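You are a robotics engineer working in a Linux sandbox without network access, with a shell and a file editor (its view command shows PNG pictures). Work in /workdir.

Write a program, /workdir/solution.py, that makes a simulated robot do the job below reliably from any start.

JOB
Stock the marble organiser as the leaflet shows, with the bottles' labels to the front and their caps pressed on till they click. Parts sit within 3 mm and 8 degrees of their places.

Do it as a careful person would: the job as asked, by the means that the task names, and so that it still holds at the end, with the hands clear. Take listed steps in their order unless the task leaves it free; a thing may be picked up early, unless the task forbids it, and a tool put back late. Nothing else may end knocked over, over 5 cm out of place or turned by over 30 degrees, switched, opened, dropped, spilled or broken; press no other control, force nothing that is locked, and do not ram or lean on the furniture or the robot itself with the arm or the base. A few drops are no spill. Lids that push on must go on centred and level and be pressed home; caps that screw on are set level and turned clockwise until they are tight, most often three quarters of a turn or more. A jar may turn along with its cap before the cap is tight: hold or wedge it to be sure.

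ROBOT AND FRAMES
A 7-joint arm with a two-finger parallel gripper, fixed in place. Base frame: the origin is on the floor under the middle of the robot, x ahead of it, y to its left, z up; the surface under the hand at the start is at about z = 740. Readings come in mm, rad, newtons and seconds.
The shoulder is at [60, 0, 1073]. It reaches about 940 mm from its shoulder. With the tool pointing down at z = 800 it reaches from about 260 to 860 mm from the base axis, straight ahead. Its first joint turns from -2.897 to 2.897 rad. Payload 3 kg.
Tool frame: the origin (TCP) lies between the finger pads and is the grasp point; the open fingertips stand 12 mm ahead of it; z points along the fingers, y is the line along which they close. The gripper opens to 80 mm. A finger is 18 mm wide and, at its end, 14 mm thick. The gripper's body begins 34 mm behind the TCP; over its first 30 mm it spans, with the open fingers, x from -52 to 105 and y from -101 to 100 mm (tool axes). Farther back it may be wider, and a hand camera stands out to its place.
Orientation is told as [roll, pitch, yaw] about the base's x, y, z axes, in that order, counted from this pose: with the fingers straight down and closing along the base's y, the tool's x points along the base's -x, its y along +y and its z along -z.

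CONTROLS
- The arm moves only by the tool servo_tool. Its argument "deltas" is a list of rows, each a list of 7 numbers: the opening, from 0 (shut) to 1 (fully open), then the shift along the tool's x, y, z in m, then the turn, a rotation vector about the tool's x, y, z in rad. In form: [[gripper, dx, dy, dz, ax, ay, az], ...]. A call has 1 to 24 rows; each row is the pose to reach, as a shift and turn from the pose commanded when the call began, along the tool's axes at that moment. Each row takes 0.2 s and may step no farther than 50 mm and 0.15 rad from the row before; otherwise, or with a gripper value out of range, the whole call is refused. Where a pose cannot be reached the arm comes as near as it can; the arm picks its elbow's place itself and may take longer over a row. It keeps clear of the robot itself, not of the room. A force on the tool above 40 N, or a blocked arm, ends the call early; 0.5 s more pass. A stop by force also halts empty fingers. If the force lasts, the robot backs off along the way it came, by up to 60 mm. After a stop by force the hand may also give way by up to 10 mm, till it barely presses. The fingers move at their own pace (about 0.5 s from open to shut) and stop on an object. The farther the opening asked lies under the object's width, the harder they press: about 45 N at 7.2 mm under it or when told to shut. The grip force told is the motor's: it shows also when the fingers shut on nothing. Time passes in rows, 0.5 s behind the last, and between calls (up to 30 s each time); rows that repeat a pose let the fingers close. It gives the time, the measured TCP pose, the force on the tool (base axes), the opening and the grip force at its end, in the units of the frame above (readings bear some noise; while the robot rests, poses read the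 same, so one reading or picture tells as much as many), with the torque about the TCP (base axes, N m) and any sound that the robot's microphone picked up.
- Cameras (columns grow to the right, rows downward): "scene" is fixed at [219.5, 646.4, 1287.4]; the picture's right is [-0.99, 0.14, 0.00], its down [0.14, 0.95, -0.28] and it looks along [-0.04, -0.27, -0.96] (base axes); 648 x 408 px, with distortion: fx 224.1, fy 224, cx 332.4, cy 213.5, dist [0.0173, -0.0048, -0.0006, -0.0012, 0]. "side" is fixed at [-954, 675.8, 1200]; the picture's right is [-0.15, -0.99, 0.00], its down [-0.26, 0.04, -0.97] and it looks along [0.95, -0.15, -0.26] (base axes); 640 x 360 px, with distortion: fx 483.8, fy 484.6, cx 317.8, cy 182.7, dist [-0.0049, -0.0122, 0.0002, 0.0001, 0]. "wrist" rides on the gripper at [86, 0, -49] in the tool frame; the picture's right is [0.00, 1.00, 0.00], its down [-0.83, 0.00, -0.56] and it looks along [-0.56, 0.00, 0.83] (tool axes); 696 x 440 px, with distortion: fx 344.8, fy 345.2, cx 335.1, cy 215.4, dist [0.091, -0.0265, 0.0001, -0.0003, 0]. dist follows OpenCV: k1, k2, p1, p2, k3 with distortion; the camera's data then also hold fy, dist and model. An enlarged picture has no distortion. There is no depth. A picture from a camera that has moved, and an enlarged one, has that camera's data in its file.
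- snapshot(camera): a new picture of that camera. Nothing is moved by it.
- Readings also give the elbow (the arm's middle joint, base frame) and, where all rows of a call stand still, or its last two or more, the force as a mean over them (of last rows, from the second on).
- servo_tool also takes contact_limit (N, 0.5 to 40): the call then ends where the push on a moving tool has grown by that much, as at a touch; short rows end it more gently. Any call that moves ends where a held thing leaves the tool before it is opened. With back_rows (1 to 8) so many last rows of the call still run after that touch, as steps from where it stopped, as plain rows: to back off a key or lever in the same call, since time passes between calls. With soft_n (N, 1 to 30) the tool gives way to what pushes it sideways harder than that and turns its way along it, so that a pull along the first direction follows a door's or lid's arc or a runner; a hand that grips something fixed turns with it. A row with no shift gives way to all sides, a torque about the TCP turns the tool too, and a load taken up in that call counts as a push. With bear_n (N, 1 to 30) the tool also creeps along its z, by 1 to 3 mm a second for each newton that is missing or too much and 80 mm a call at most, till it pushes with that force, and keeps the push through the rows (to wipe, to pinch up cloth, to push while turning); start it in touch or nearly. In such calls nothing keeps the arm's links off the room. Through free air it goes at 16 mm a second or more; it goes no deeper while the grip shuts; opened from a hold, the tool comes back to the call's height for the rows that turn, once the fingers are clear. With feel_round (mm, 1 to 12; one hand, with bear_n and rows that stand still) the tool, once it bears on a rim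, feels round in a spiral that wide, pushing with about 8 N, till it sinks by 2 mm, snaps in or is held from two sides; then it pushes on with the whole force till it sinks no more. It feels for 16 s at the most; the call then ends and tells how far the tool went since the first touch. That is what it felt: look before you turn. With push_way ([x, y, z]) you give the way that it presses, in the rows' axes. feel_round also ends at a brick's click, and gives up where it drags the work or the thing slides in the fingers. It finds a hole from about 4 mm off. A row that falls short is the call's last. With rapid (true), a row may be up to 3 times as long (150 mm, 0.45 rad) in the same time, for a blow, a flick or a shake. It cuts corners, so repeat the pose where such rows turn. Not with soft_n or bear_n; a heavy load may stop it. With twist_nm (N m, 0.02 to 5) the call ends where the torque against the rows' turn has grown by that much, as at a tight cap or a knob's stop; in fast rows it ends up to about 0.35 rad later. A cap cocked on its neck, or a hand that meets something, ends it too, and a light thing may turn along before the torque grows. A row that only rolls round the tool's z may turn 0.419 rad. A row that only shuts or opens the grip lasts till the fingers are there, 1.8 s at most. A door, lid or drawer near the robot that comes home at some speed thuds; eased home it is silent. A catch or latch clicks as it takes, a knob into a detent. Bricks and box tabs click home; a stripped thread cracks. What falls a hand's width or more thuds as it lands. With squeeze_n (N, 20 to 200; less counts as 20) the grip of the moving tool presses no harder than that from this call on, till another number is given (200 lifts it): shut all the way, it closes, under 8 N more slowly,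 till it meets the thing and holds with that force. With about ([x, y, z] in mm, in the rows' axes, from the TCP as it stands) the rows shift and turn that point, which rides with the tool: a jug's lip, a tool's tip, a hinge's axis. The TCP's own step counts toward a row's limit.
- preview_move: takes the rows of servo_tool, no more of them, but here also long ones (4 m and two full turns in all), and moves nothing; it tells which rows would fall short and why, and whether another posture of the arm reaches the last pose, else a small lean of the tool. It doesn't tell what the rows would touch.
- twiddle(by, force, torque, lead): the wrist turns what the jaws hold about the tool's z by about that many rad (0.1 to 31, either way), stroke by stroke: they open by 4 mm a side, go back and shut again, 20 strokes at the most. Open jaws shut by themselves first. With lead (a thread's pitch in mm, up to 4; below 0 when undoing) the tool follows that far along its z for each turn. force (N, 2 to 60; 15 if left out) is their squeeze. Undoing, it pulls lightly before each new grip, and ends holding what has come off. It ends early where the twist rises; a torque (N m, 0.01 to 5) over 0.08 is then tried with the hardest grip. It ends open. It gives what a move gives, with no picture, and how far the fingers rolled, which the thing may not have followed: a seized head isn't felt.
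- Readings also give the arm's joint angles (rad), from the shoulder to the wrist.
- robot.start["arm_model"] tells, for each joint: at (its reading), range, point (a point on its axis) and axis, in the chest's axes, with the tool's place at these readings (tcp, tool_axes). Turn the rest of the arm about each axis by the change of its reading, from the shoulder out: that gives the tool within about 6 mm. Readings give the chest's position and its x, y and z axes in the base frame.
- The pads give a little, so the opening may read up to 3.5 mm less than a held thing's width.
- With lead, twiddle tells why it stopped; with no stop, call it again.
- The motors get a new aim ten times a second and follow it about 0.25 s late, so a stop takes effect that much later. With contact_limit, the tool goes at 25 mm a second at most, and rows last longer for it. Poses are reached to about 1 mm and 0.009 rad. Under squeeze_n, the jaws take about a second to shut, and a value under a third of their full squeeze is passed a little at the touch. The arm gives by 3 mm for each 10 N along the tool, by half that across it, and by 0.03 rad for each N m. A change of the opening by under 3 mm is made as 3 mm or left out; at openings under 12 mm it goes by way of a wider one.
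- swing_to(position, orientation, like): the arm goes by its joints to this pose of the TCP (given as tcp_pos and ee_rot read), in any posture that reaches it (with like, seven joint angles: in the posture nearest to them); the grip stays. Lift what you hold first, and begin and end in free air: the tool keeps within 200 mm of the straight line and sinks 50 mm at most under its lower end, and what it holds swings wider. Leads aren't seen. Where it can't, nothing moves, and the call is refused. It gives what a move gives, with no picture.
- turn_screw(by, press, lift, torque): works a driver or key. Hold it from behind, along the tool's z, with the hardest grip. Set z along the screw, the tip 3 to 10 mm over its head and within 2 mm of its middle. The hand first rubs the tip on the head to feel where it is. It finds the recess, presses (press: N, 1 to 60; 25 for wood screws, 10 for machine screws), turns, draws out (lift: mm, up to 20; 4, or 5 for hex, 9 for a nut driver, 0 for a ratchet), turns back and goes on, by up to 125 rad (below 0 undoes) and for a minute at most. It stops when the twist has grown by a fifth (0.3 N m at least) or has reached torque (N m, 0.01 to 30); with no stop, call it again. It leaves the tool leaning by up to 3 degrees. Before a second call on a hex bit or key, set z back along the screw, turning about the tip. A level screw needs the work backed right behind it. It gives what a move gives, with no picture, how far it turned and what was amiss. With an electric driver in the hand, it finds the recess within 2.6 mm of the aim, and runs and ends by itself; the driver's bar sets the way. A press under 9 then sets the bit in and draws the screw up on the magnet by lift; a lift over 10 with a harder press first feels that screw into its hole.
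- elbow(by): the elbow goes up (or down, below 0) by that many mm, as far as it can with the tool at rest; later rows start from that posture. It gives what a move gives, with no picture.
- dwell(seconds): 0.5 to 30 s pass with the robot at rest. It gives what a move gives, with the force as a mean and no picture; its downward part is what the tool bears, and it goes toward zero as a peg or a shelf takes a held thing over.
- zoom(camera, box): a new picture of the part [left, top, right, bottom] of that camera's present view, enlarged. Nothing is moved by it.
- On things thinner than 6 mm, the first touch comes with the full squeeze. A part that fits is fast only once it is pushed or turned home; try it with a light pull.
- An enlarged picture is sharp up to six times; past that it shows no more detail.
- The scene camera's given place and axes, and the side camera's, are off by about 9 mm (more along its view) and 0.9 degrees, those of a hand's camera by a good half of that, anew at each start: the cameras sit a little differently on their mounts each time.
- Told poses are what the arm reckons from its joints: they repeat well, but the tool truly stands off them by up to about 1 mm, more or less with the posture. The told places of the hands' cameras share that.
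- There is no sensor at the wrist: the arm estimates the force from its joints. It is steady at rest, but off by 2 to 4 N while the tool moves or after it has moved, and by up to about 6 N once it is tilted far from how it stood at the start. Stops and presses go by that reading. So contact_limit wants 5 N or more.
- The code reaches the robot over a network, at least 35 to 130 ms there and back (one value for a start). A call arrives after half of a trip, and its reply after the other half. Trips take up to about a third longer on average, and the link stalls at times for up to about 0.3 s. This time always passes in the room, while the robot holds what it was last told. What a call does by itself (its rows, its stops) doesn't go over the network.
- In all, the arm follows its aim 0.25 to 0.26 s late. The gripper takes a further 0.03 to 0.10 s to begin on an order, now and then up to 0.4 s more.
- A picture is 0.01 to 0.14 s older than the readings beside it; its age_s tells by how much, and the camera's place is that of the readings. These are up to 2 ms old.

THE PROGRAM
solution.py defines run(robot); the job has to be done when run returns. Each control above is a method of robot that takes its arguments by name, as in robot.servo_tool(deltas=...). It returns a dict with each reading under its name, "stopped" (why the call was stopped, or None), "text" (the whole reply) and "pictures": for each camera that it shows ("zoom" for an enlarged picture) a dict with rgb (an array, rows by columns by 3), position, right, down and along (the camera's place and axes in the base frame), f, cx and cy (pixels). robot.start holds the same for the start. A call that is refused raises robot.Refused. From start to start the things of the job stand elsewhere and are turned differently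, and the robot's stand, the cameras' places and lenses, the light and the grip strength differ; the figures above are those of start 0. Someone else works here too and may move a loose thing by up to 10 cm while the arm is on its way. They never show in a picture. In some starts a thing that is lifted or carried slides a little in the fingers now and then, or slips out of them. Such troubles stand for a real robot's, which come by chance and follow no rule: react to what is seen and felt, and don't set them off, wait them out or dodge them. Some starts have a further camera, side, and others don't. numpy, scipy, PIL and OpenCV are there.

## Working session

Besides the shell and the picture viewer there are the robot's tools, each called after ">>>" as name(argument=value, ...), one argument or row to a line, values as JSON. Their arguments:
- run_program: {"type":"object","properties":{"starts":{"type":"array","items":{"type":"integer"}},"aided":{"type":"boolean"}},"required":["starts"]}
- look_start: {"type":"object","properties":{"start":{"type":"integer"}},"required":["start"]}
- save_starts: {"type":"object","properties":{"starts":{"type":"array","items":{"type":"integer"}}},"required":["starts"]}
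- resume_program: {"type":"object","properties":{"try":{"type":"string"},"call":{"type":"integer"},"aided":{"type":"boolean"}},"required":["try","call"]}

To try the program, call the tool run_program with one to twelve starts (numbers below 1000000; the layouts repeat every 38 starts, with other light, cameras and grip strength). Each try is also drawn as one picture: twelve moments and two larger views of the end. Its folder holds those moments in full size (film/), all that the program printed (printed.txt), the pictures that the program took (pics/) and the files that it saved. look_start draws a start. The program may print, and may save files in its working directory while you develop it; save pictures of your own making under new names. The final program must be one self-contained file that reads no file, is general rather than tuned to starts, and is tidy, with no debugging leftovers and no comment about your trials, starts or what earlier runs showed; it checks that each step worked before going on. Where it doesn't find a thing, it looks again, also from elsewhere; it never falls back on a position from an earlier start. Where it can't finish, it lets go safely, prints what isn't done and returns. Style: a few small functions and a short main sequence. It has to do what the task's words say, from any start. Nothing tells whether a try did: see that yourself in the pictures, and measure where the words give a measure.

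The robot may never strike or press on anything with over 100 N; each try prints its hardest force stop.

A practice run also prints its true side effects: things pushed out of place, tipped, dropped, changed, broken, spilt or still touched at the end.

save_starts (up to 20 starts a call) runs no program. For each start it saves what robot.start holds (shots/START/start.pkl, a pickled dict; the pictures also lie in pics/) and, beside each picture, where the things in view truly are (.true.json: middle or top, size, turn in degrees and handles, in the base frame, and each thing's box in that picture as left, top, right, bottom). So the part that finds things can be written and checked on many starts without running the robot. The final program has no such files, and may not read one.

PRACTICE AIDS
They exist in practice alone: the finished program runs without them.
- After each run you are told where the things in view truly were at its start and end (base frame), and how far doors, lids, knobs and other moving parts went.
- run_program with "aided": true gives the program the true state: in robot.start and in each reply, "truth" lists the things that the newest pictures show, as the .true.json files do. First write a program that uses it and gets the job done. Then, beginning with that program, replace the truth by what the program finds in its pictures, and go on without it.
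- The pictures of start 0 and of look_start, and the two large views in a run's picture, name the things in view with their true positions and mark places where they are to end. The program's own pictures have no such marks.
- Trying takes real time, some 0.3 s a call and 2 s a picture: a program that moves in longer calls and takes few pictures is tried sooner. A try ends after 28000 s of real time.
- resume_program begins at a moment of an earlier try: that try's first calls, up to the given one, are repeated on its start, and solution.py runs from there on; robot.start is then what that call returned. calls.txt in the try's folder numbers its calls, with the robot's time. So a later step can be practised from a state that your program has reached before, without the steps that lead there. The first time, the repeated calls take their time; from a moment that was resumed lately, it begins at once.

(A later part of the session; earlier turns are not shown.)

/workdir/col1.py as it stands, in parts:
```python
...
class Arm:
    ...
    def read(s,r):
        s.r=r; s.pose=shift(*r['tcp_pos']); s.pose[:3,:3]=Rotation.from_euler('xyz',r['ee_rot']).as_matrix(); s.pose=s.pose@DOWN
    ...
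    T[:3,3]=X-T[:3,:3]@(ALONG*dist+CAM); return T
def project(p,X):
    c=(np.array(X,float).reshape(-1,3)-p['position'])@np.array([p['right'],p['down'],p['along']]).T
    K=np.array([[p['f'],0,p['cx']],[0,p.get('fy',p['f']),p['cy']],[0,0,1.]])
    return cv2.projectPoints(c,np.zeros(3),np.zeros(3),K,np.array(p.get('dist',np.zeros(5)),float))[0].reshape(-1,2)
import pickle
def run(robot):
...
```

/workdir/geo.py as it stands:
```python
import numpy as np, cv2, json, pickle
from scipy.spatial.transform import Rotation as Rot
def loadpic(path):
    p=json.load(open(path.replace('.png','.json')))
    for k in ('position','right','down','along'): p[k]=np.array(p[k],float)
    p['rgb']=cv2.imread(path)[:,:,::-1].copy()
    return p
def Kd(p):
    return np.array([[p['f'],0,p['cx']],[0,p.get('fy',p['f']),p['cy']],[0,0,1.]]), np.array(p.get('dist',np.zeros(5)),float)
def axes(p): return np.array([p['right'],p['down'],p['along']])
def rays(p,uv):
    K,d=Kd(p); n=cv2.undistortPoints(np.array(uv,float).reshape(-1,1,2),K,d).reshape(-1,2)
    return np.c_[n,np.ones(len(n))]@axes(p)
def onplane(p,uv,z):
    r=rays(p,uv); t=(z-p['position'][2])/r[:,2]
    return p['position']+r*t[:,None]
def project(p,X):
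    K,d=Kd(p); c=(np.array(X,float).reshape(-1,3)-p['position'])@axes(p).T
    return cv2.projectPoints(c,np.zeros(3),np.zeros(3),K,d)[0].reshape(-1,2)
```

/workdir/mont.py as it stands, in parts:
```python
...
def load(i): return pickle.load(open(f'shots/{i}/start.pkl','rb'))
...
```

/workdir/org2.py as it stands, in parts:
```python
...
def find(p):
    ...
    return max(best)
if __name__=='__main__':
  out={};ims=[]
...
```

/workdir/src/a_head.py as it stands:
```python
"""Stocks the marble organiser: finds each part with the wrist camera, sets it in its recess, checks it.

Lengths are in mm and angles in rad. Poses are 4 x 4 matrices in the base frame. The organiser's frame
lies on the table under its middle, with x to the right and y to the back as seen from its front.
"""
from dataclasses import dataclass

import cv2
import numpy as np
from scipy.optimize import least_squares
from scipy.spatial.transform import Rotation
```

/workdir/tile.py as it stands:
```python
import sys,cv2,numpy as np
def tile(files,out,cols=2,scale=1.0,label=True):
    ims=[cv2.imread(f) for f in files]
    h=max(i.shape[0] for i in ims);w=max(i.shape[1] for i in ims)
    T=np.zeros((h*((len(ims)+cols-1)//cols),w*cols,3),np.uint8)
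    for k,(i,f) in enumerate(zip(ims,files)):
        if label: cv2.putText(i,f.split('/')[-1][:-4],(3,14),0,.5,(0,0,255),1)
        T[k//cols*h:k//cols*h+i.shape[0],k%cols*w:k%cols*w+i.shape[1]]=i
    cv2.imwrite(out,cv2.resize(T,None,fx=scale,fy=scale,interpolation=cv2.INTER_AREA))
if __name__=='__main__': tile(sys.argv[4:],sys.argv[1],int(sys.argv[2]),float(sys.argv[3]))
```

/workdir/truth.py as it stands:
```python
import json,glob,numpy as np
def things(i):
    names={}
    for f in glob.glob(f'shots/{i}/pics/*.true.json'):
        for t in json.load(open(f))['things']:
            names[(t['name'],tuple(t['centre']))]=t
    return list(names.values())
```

View /workdir/v/a.png

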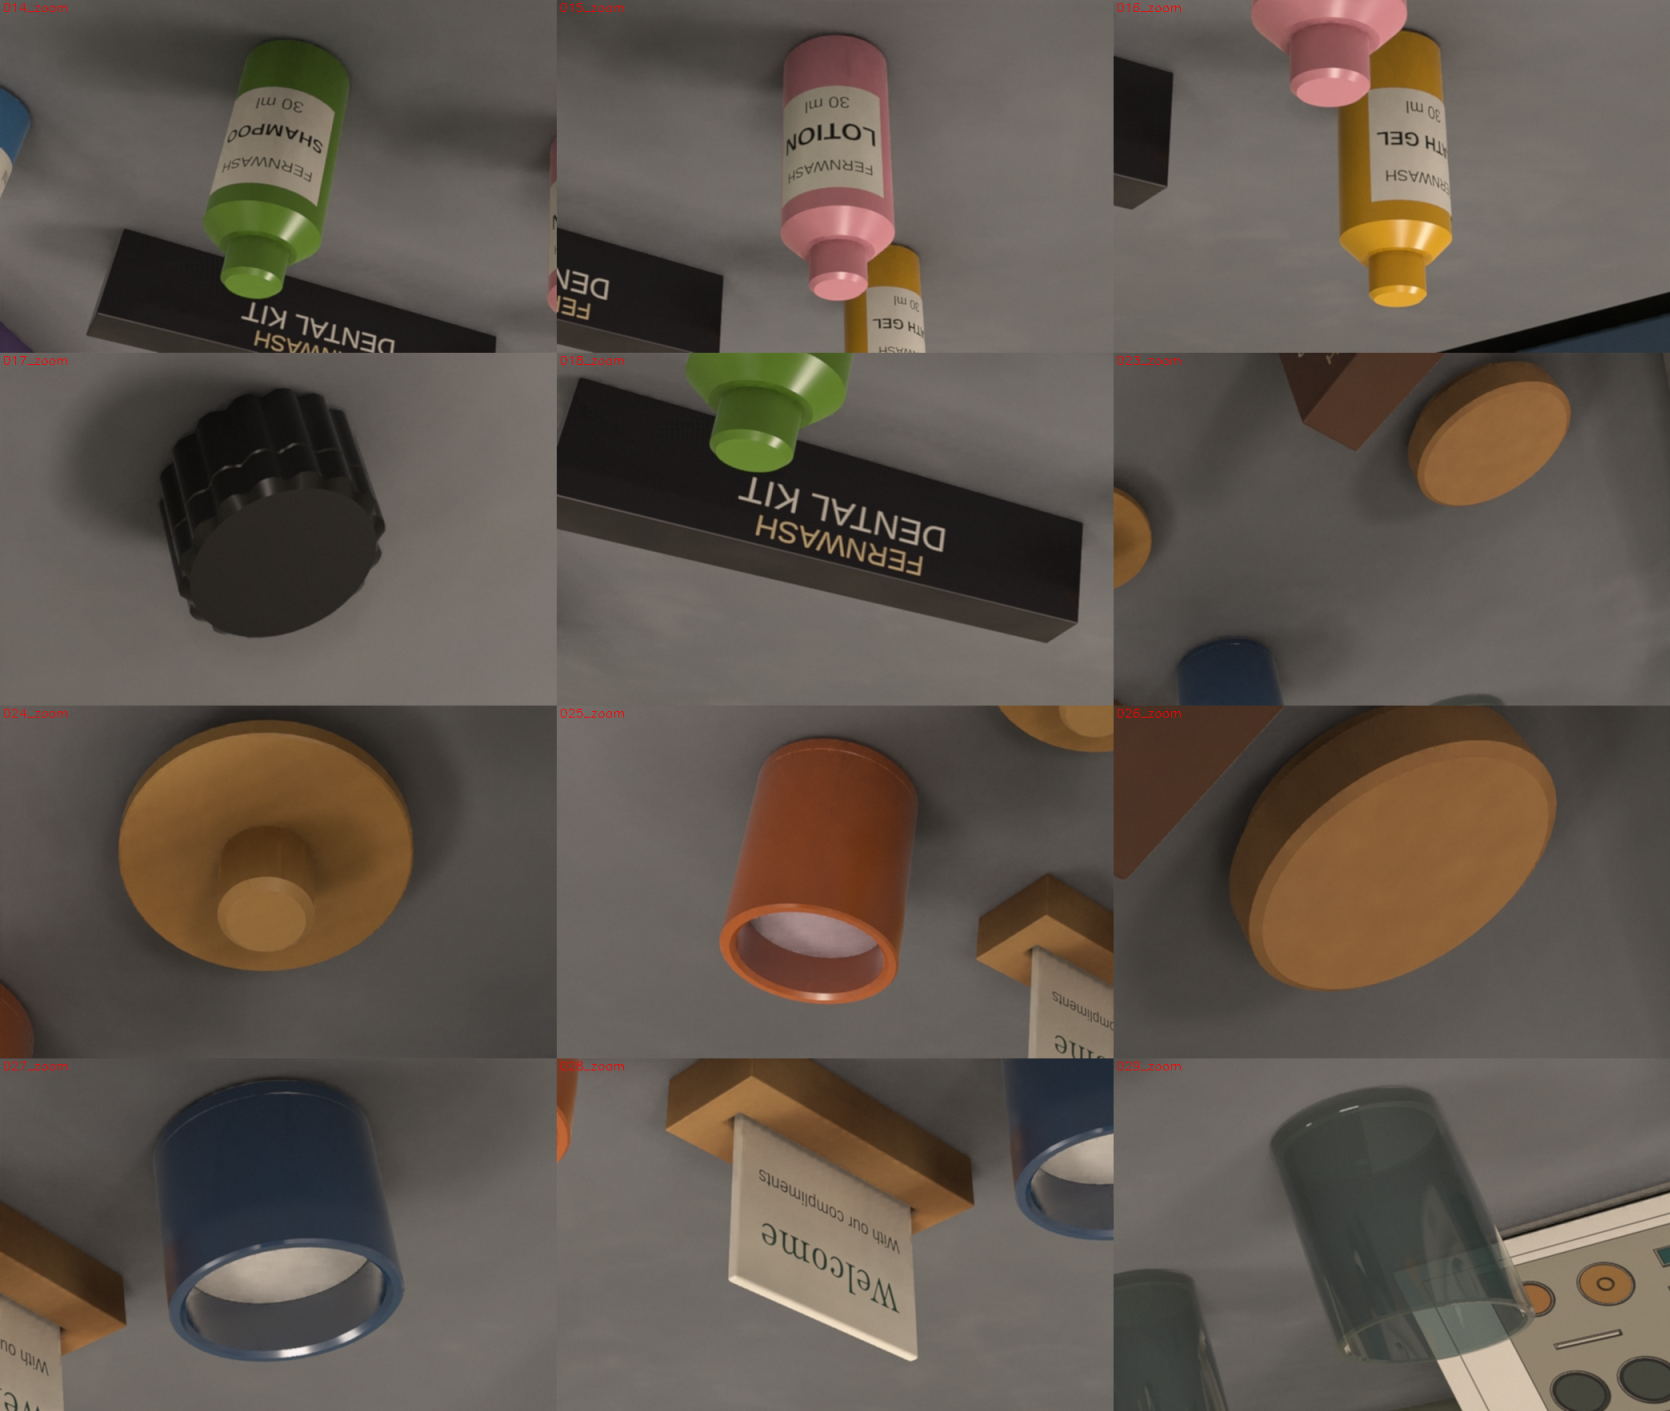

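```bash
cd /workdir && cat > src/c_geom.py <<'EOF'


# ---------------------------------------------------------------- poses

DOWN = np.diag([-1.0, 1, -1, 1])
inv, norm = np.linalg.inv, np.linalg.norm


def shift(x=0.0, y=0.0, z=0.0):
    pose = np.eye(4)
    pose[:3, 3] = x, y, z
    return pose


def turn(x=0.0, y=0.0, z=0.0):
    pose = np.eye(4)
    pose[:3, :3] = cv2.Rodrigues(np.array([x, y, z], float))[0]
    return pose


def nudge(step):
    """Pose from three shifts and a rotation vector."""
    return shift(*step[:3]) @ turn(*step[3:])


def standing(x, y, z=0.0, yaw=0.0):
    return shift(x, y, z) @ turn(z=yaw)


def apply(pose, points):
    """Points moved by a pose, or by each of a stack of poses."""
    moved = np.asarray(points, float) @ np.swapaxes(pose[..., :3, :3], -1, -2)
    return moved + (pose[:3, 3] if pose.ndim == 2 else pose[:, None, :3, 3])


def rotvec(pose):
    return Rotation.from_matrix(pose[..., :3, :3]).as_rotvec()


def yaw_of(pose):
    return np.arctan2(pose[1, 0] - pose[0, 1], pose[0, 0] + pose[1, 1])


def tilt_of(pose):
    return np.arccos(np.clip(pose[..., 2, 2], -1, 1))


def wrap(angle, middle=0.0):
    return (angle - middle + np.pi) % (2 * np.pi) - np.pi + middle


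def unit(vectors):
    return vectors / (norm(vectors, axis=-1, keepdims=True) + 1e-9)


def apart(a, b):
    """Level distance between two poses."""
    return norm(a[:2, 3] - b[:2, 3])
EOF
cat > src/e_kin.py <<'EOF'


# ---------------------------------------------------------------- the arm's geometry

SHOULDER = np.array([60.0, 0, 1073])
UPPER_ARM, FOREARM, WRIST = np.array([82.5, 0, 316]), np.array([-82.5, 0, 384]), np.array([-88, 0, 206.9])
REACH = 712.0


def posture(poses):
    """Joint angles with the elbow up for a stack of tool poses, and the wrist's place from the shoulder."""
    a, b, along = norm(UPPER_ARM), norm(FOREARM), poses[:, :3, 2]
    flange = poses[:, :3, 3] - WRIST[2] * along - SHOULDER
    forearm = flange
    for _ in range(6):
        wrist = flange + WRIST[0] * unit(forearm - (forearm * along).sum(1, keepdims=True) * along)
        d, base = norm(wrist, axis=1), np.arctan2(wrist[:, 1], wrist[:, 0])
        lean = np.arccos(wrist[:, 2] / d) - np.arccos(np.clip((a * a + d * d - b * b) / (2 * a * d), -1, 1))
        bend = np.arccos(np.clip((d * d - a * a - b * b) / (2 * a * b), -1, 1))
        lean -= np.arcsin(UPPER_ARM[0] / a)
        bend += np.arcsin(UPPER_ARM[0] / a) - np.arcsin(FOREARM[0] / b)
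        frame = Rotation.from_euler('ZY', np.c_[base, lean + bend])
        forearm = frame.apply([0, 0, 1])
    roll, pitch, spin = (frame.inv() * Rotation.from_matrix(poses[:, :3, :3])).as_euler('ZYZ').T
    return np.c_[base, lean, 0 * base, bend, roll, pitch, wrap(spin, -np.pi / 4)], wrist


def tool_poses(joints):
    """Tool poses for a stack of such postures."""
    upper, fore = (Rotation.from_euler('ZY', np.c_[joints[:, 0], joints[:, 1] + k * joints[:, 3]]) for k in (0, 1))
    hand = fore * Rotation.from_euler('ZY', joints[:, 4:6])
    poses = np.tile(np.eye(4), (len(joints), 1, 1))
    poses[:, :3, :3] = (hand * Rotation.from_euler('Z', joints[:, 6])).as_matrix()
    poses[:, :3, 3] = SHOULDER + upper.apply(UPPER_ARM) + fore.apply(FOREARM) + hand.apply(WRIST)
    return poses


def in_reach(poses):
    joints, wrist = posture(poses)
    d = norm(wrist, axis=1)
    return ((d < REACH) & (d > 225) & (norm(wrist[:, :2], axis=1) > 150) & (abs(joints[:, 0]) < 2.7)
            & (abs(joints[:, 4]) < 1.3) & (joints[:, 5] > 0.2) & (joints[:, 5] < 2.6)
            & (abs(joints[:, 6] + np.pi / 4) < 2.72))
EOF
cat > col2.py <<'EOF'

import pickle
def pose_of(r):
    p=shift(*r['tcp_pos']); p[:3,:3]=Rotation.from_euler('xyz',r['ee_rot']).as_matrix(); return p@DOWN
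def run(robot):
    np.set_printoptions(precision=2,suppress=True,linewidth=170)
    sc,x,y,a=find(robot.start['pictures']['scene']); O=standing(x,y,740,a); log=[]
    def swing(T):
        q=posture(T[None])[0][0]
        r=robot.swing_to(position=T[:3,3].tolist(),orientation=Rotation.from_matrix((T@DOWN)[:3,:3]).as_euler('xyz').tolist(),like=q.tolist())
        e=inv(T)@pose_of(r)
        print(in_reach(T[None])[0],r['time_s'],e[:3,3],rotvec(e)*1000,np.array(r['joint angles'])-q,r['stopped'])
    def snap(): log.append(robot.snapshot(camera='wrist')['pictures']['wrist'])
    def polar(az,r,z,spin): return standing(60+r*np.cos(az),r*np.sin(az),z,az+spin)@DOWN
    az0=np.arctan2(y,x-60)
    T=pose_of(robot.start); T[2,3]=max(T[2,3],1050); swing(T)
    for d in (-.9,-.3,.3,.9): swing(polar(az0+d,470,1045,0)); snap()
    for d,s in ((.85,2.0),(.4,np.pi),(-.4,np.pi),(-.85,-1.8)): swing(polar(az0+d,740,1045,s)); snap()
    for d,s in ((-.4,-1.57),(.4,1.57)): swing(polar(az0+d,540,1045,s)); snap()
    r0=np.hypot(x-60,y)
    swing(polar(az0,r0,1000,np.pi))
    for s in (np.pi,np.pi/2,0,-np.pi/2): swing(polar(az0,r0,880,s)@shift(x=25)); snap()
    pickle.dump((O,log),open('log.pkl','wb'))
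EOF
python3 - <<'EOF'
import re
s=open('org2.py').read()
s=s[s.index('ROUND'):s.index("if __name__")]
p=open('col1.py').read(); p=p[p.index('def project'):p.index('import pickle')]
open('solution.py','w').write(open('src/a_head.py').read()+open('src/c_geom.py').read()+open('src/e_kin.py').read()+p+s+open('col2.py').read())
EOF
python3 -c "
from solution import *
import pickle
s=pickle.load(open('shots/0/start.pkl','rb')); T=pose_of(s); q,w=posture(T[None]); print(q,s['joint angles']); print((inv(T)@tool_poses(q)[0]).round(3))
T=standing(700,400,770,.2)@turn(.2,-.6)@DOWN; q,w=posture(T[None]); print(q,norm(w)); print((inv(T)@tool_poses(q)[0]).round(3))
"
```

```text
[[ 1.74607209e-01 -2.21677803e-01  0.00000000e+00  2.56515402e+00
  -4.80647836e-04  7.96146218e-01  1.72943067e-01]] [0.14, -0.222, 0.037, 2.564, 0.012, 0.798, 0.166]
[[ 1. -0.  0. -0.]
 [ 0.  1. -0. -0.]
 [-0.  0.  1.  0.]
 [ 0.  0.  0.  1.]]
[[ 0.54345782  1.23494896  0.          0.83368768 -0.03007765  0.44078736
   0.36646433]] 707.4005374661473
[[   1.       0.      -0.    -168.758]
 [  -0.       1.       0.      47.16 ]
 [  -0.      -0.       1.      -0.   ]
 [   0.       0.       0.       1.   ]]
```

>>> run_program(
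  starts=[1],
)

```text
start 1: the program ran to its end; ended at 51 s after 30 calls; force stops 0; side effects: none; picture: runs/012_start1/film.png
truly, at the start (base frame, mm): small shampoo bottle middle [199.0, 529.0, 774.0], turned 157.0 degrees; small conditioner bottle middle [366.0, 624.0, 774.0], turned -99.0 degrees; small bath gel bottle middle [132.0, 700.0, 774.0], turned 148.0 degrees; small lotion bottle middle [186.0, 593.0, 774.0], turned 21.0 degrees; dental kit carton middle [218.0, 366.0, 757.0], turned -37.0 degrees; comb carton middle [325.0, 734.0, 760.0], turned 61.0 degrees; shower cap carton middle [786.0, 344.0, 766.0], turned -114.0 degrees; sewing kit carton middle [849.0, 112.0, 762.0], turned 179.0 degrees; smoked glass middle [621.0, 470.0, 779.0], turned -65.0 degrees; smoked glass middle [706.0, 384.0, 779.0], turned 87.0 degrees; cotton pad jar middle [551.0, 96.0, 762.0], turned -70.0 degrees; bamboo lid middle [735.0, -62.0, 752.0], turned -138.0 degrees; bath salts jar middle [639.0, 147.0, 767.0], turned 156.0 degrees; cork stopper middle [367.0, 196.0, 750.0], turned 94.0 degrees; welcome card middle [739.0, 67.0, 772.0], turned 45.0 degrees; black bottle cap middle [51.0, 582.0, 748.0], turned -30.0 degrees
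truly, at the end (base frame, mm): small shampoo bottle middle [199.0, 529.0, 774.0], turned 157.0 degrees; small conditioner bottle middle [366.0, 624.0, 774.0], turned -99.0 degrees; small bath gel bottle middle [132.0, 700.0, 774.0], turned 148.0 degrees; small lotion bottle middle [186.0, 593.0, 774.0], turned 21.0 degrees; dental kit carton middle [218.0, 366.0, 757.0], turned -37.0 degrees; comb carton middle [325.0, 734.0, 760.0], turned 61.0 degrees; shower cap carton middle [786.0, 344.0, 766.0], turned -114.0 degrees; sewing kit carton middle [849.0, 112.0, 762.0], turned 179.0 degrees; smoked glass middle [621.0, 470.0, 779.0], turned -65.0 degrees; smoked glass middle [706.0, 384.0, 779.0], turned 87.0 degrees; cotton pad jar middle [551.0, 96.0, 762.0], turned -70.0 degrees; bamboo lid middle [735.0, -62.0, 752.0], turned -138.0 degrees; bath salts jar middle [639.0, 147.0, 767.0], turned 156.0 degrees; cork stopper middle [367.0, 196.0, 750.0], turned 94.0 degrees; welcome card middle [739.0, 67.0, 772.0], turned 45.0 degrees; black bottle cap middle [51.0, 582.0, 748.0], turned -30.0 degrees
True 3.7 [0. 0. 0.] [ 0. -0.  0.] [ 0.01  0.   -0.01 -0.   -0.01 -0.    0.01] None
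True 6.2 [-0.17  0.17  0.3 ] [ 0.   2.  -4.6] [ 0.01  0.   -0.01 -0.   -0.    0.   -0.  ] None
True 8.7 [ 0.34 -1.27  0.  ] [0.99 2.   5.4 ] [-0.02 -0.    0.02 -0.    0.    0.    0.  ] None
True 10.5 [ 0.82  0.46 -0.1 ] [ 1.99 -5.   -3.6 ] [-0.04 -0.01  0.04  0.01  0.01 -0.01 -0.01] None
True 13.1 [ 0.28 -0.52 -0.3 ] [-2.  -2.  -0.6] [-0.05 -0.    0.05  0.    0.01 -0.   -0.01] None
True 16.5 [ 1.25 -0.06  0.1 ] [-0.   -2.   -1.79] [-0.04  0.    0.05 -0.01 -0.03  0.    0.01] None
True 19.6 [ 0.46 -0.93  0.3 ] [-2.  -3.   0.8] [-0.03  0.01  0.05 -0.01 -0.03  0.01  0.02] None
True 21.8 [-0.07  0.93  0.2 ] [-0.    2.    1.81] [-0.   -0.    0.    0.01 -0.   -0.   -0.  ] None
True 29.2 [-0.29 -0.18  0.  ] [ 0.   0.  -2.6] [ 0.01 -0.   -0.02  0.    0.01 -0.   -0.01] None
True 31.7 [ 0.78 -0.32  0.4 ] [-2.   2.   2.4] [-0.07 -0.    0.07  0.    0.   -0.    0.  ] None
True 37.5 [0.2  0.23 0.1 ] [-2.   2.   4.4] [-0.49  0.    0.49  0.   -0.    0.    0.01] None
True 40.4 [-0.07  0.35  0.1 ] [2.   0.   4.81] [-0.04 -0.    0.04  0.    0.   -0.    0.01] None
True 41.6 [ 0.39 -0.21 -0.1 ] [ 2.   -2.   -4.19] [-0.   -0.    0.   -0.    0.    0.   -0.01] None
True 44.5 [-0.11 -0.71 -0.3 ] [ 4.   -0.   -1.81] [ 0. -0. -0.  0. -0. -0. -0.] None
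True 47.5 [-0.39 -0.57 -0.1 ] [-0.   2.   0.4] [ 0.04  0.   -0.04 -0.    0.02  0.   -0.01] None
True 50.5 [-0.46  0.35 -0.3 ] [ 0.   0.  -1.4] [-0. -0.  0. -0. -0.  0. -0.] None
```

```bash
cd /workdir && python3 tile.py v/a.png 4 0.66 $(ls runs/012_start1/pics/*wrist.png | tail -14) runs/012_start1/pics/000_scene.png; python3 -c "
import pickle,numpy as np
from truth import things
O=pickle.load(open('org2.pkl','rb'))
for i in range(38):
    x,y,a=O[i]; s=''
    for t in things(i):
        P=np.array(t['centre'][:2])-[60,0]; r=np.hypot(*P); rel=(t['yaw']-np.degrees(np.arctan2(P[1],P[0]))+90)%180-90
        if ('cart' in t['name'] or 'card' in t['name']) and r>790: s+=' %s r%d a%d'%(t['name'].split()[0],r,rel)
    if s: print(i,s)
"
```

```text
0  dental r813 a52
1  shower r803 a40 sewing r796 a-9
4  comb r872 a-10
5  comb r812 a23
8  comb r874 a-16
11  comb r879 a76
15  dental r873 a67
17  dental r827 a-22 comb r885 a64
18  comb r816 a-16
21  comb r847 a1
22  sewing r823 a44
23  comb r811 a34 shower r860 a-7
25  comb r838 a-1
26  dental r816 a74
29  dental r838 a-29 comb r842 a55
30  dental r828 a-70 shower r841 a-13
31  sewing r848 a-2
34  comb r805 a82
35  dental r871 a-39
```

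View /workdir/v/a.png

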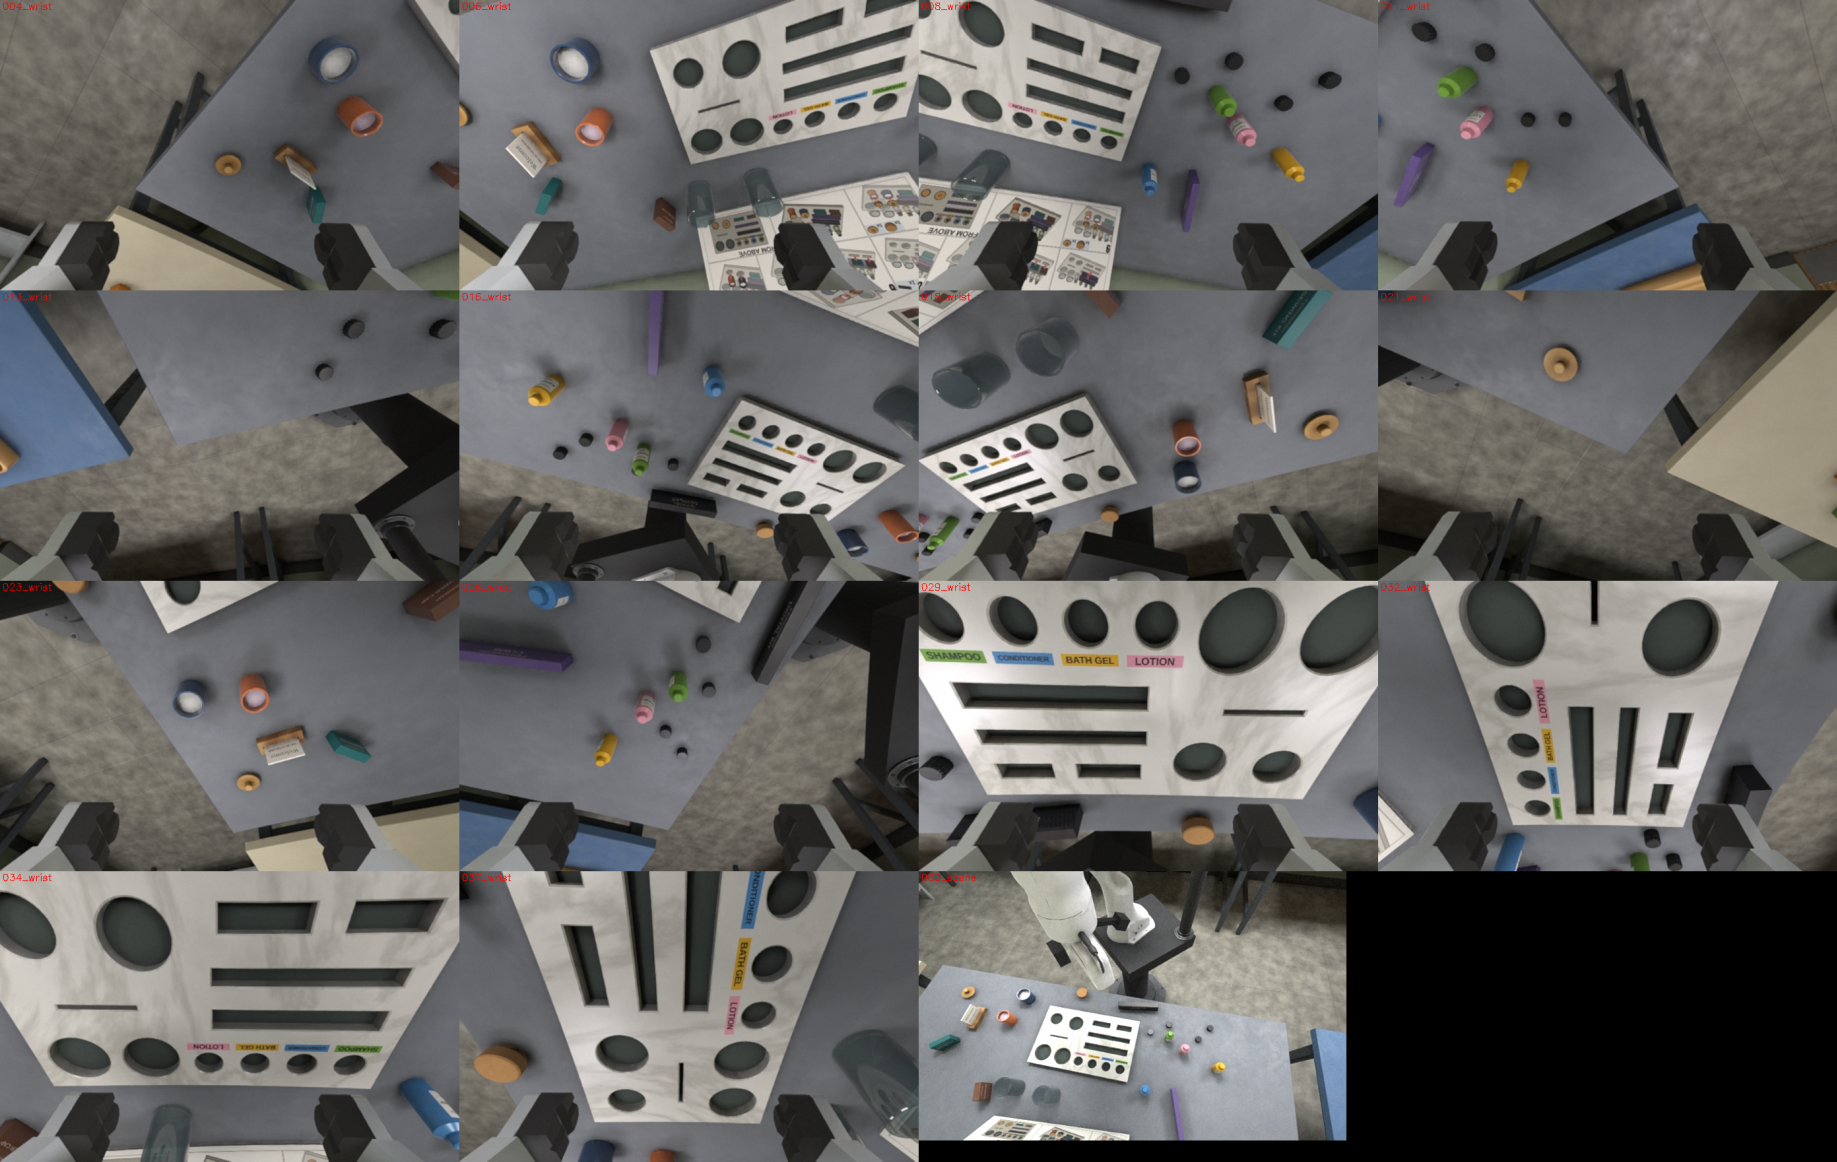

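```bash
cd /workdir && python3 - <<'EOF'
s=open('src/e_kin.py').read()
s=s.replace("""    forearm = flange
    for _ in range(6):
        wrist = flange + WRIST[0] * unit(forearm - (forearm * along).sum(1, keepdims=True) * along)
""","""    elbow_axis = np.cross([0, 0, 1], flange)
    outward = np.cross(along, elbow_axis)
    for _ in range(6):
        wrist = flange + WRIST[0] * unit(outward)
""").replace("""        forearm = frame.apply([0, 0, 1])
""","""        square = np.cross(frame.apply([0, 0, 1]), along)
        outward = np.cross(along, square * np.sign((square * elbow_axis).sum(1, keepdims=True)))
""")
open('src/e_kin.py','w').write(s)
s=open('col2.py').read()
s=s[:s.index("    az0=np")]+'''    def over(u,v,z,heading):
        T=O@standing(u,v,z,np.radians(heading))@DOWN; d=T[:2,3]-[60,0]; T[:2,3]=[60,0]+unit(d)*np.clip(norm(d),340,760)
        for k in (0,.2,-.2,.4,-.4):
            if in_reach((T@turn(z=k))[None])[0]: return T@turn(z=k)
    T=pose_of(robot.start); T[2,3]=max(T[2,3],1050); swing(T)
    for u,v,h in [(0,-130,90),(-330,-120,90),(-200,-40,180),(-200,230,180),(-330,280,270),(-300,40,0),(0,230,270),(300,40,180),(330,280,270),(200,230,0),(200,-40,0),(330,-120,90)]:
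        swing(over(u,v,305,h)); snap()
    swing(over(0,0,290,0))
    for u,v,h in [(-50,0,0),(0,-20,90),(50,0,180),(0,20,270)]: swing(over(u,v,135,h)); snap()
    pickle.dump((O,log,robot.start),open('log.pkl','wb'))
'''
s=s.replace("        print(in_reach","        if r['stopped'] or norm(e[:3,3])>3: print(in_reach")
open('col2.py','w').write(s)
s=open('org2.py').read()
s=s[s.index('ROUND'):s.index("if __name__")]
p=open('col1.py').read(); p=p[p.index('def project'):p.index('import pickle')]
open('solution.py','w').write(open('src/a_head.py').read()+open('src/c_geom.py').read()+open('src/e_kin.py').read()+p+s+open('col2.py').read())
EOF
python3 -c "
from solution import *
np.set_printoptions(precision=3,suppress=True)
for T in [standing(700,400,770,.2)@turn(.2,-.6)@DOWN,standing(700,400,770,.2)@turn(.2,-.2)@DOWN,standing(900,200,770,.2)@turn(.1,-.6)@DOWN,standing(300,100,770,2.2)@turn(.4,.6)@DOWN]:
  q,w=posture(T[None]); print(q,norm(w),in_reach(T[None]),(inv(T)@tool_poses(q)[0])[:3,3])
"
```

```text
[[ 0.631  0.976  0.     1.646 -2.611  0.128 -3.259]] 599.0206346413421 [False] [175.097  17.552  -0.   ]
[[0.554 0.96  0.    1.472 0.263 0.465 0.133]] 631.1968189086429 [ True] [0.002 0.014 0.   ]
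[[ 0.242  1.313  0.     0.949  0.254  0.284 -0.18 ]] 698.7727066856004 [ True] [-0.05   0.272  0.   ]
[[ 0.645  0.264  0.     2.775 -0.879  0.783 -0.708]] 297.4477511048835 [ True] [ 0.005 -0.006  0.   ]
```

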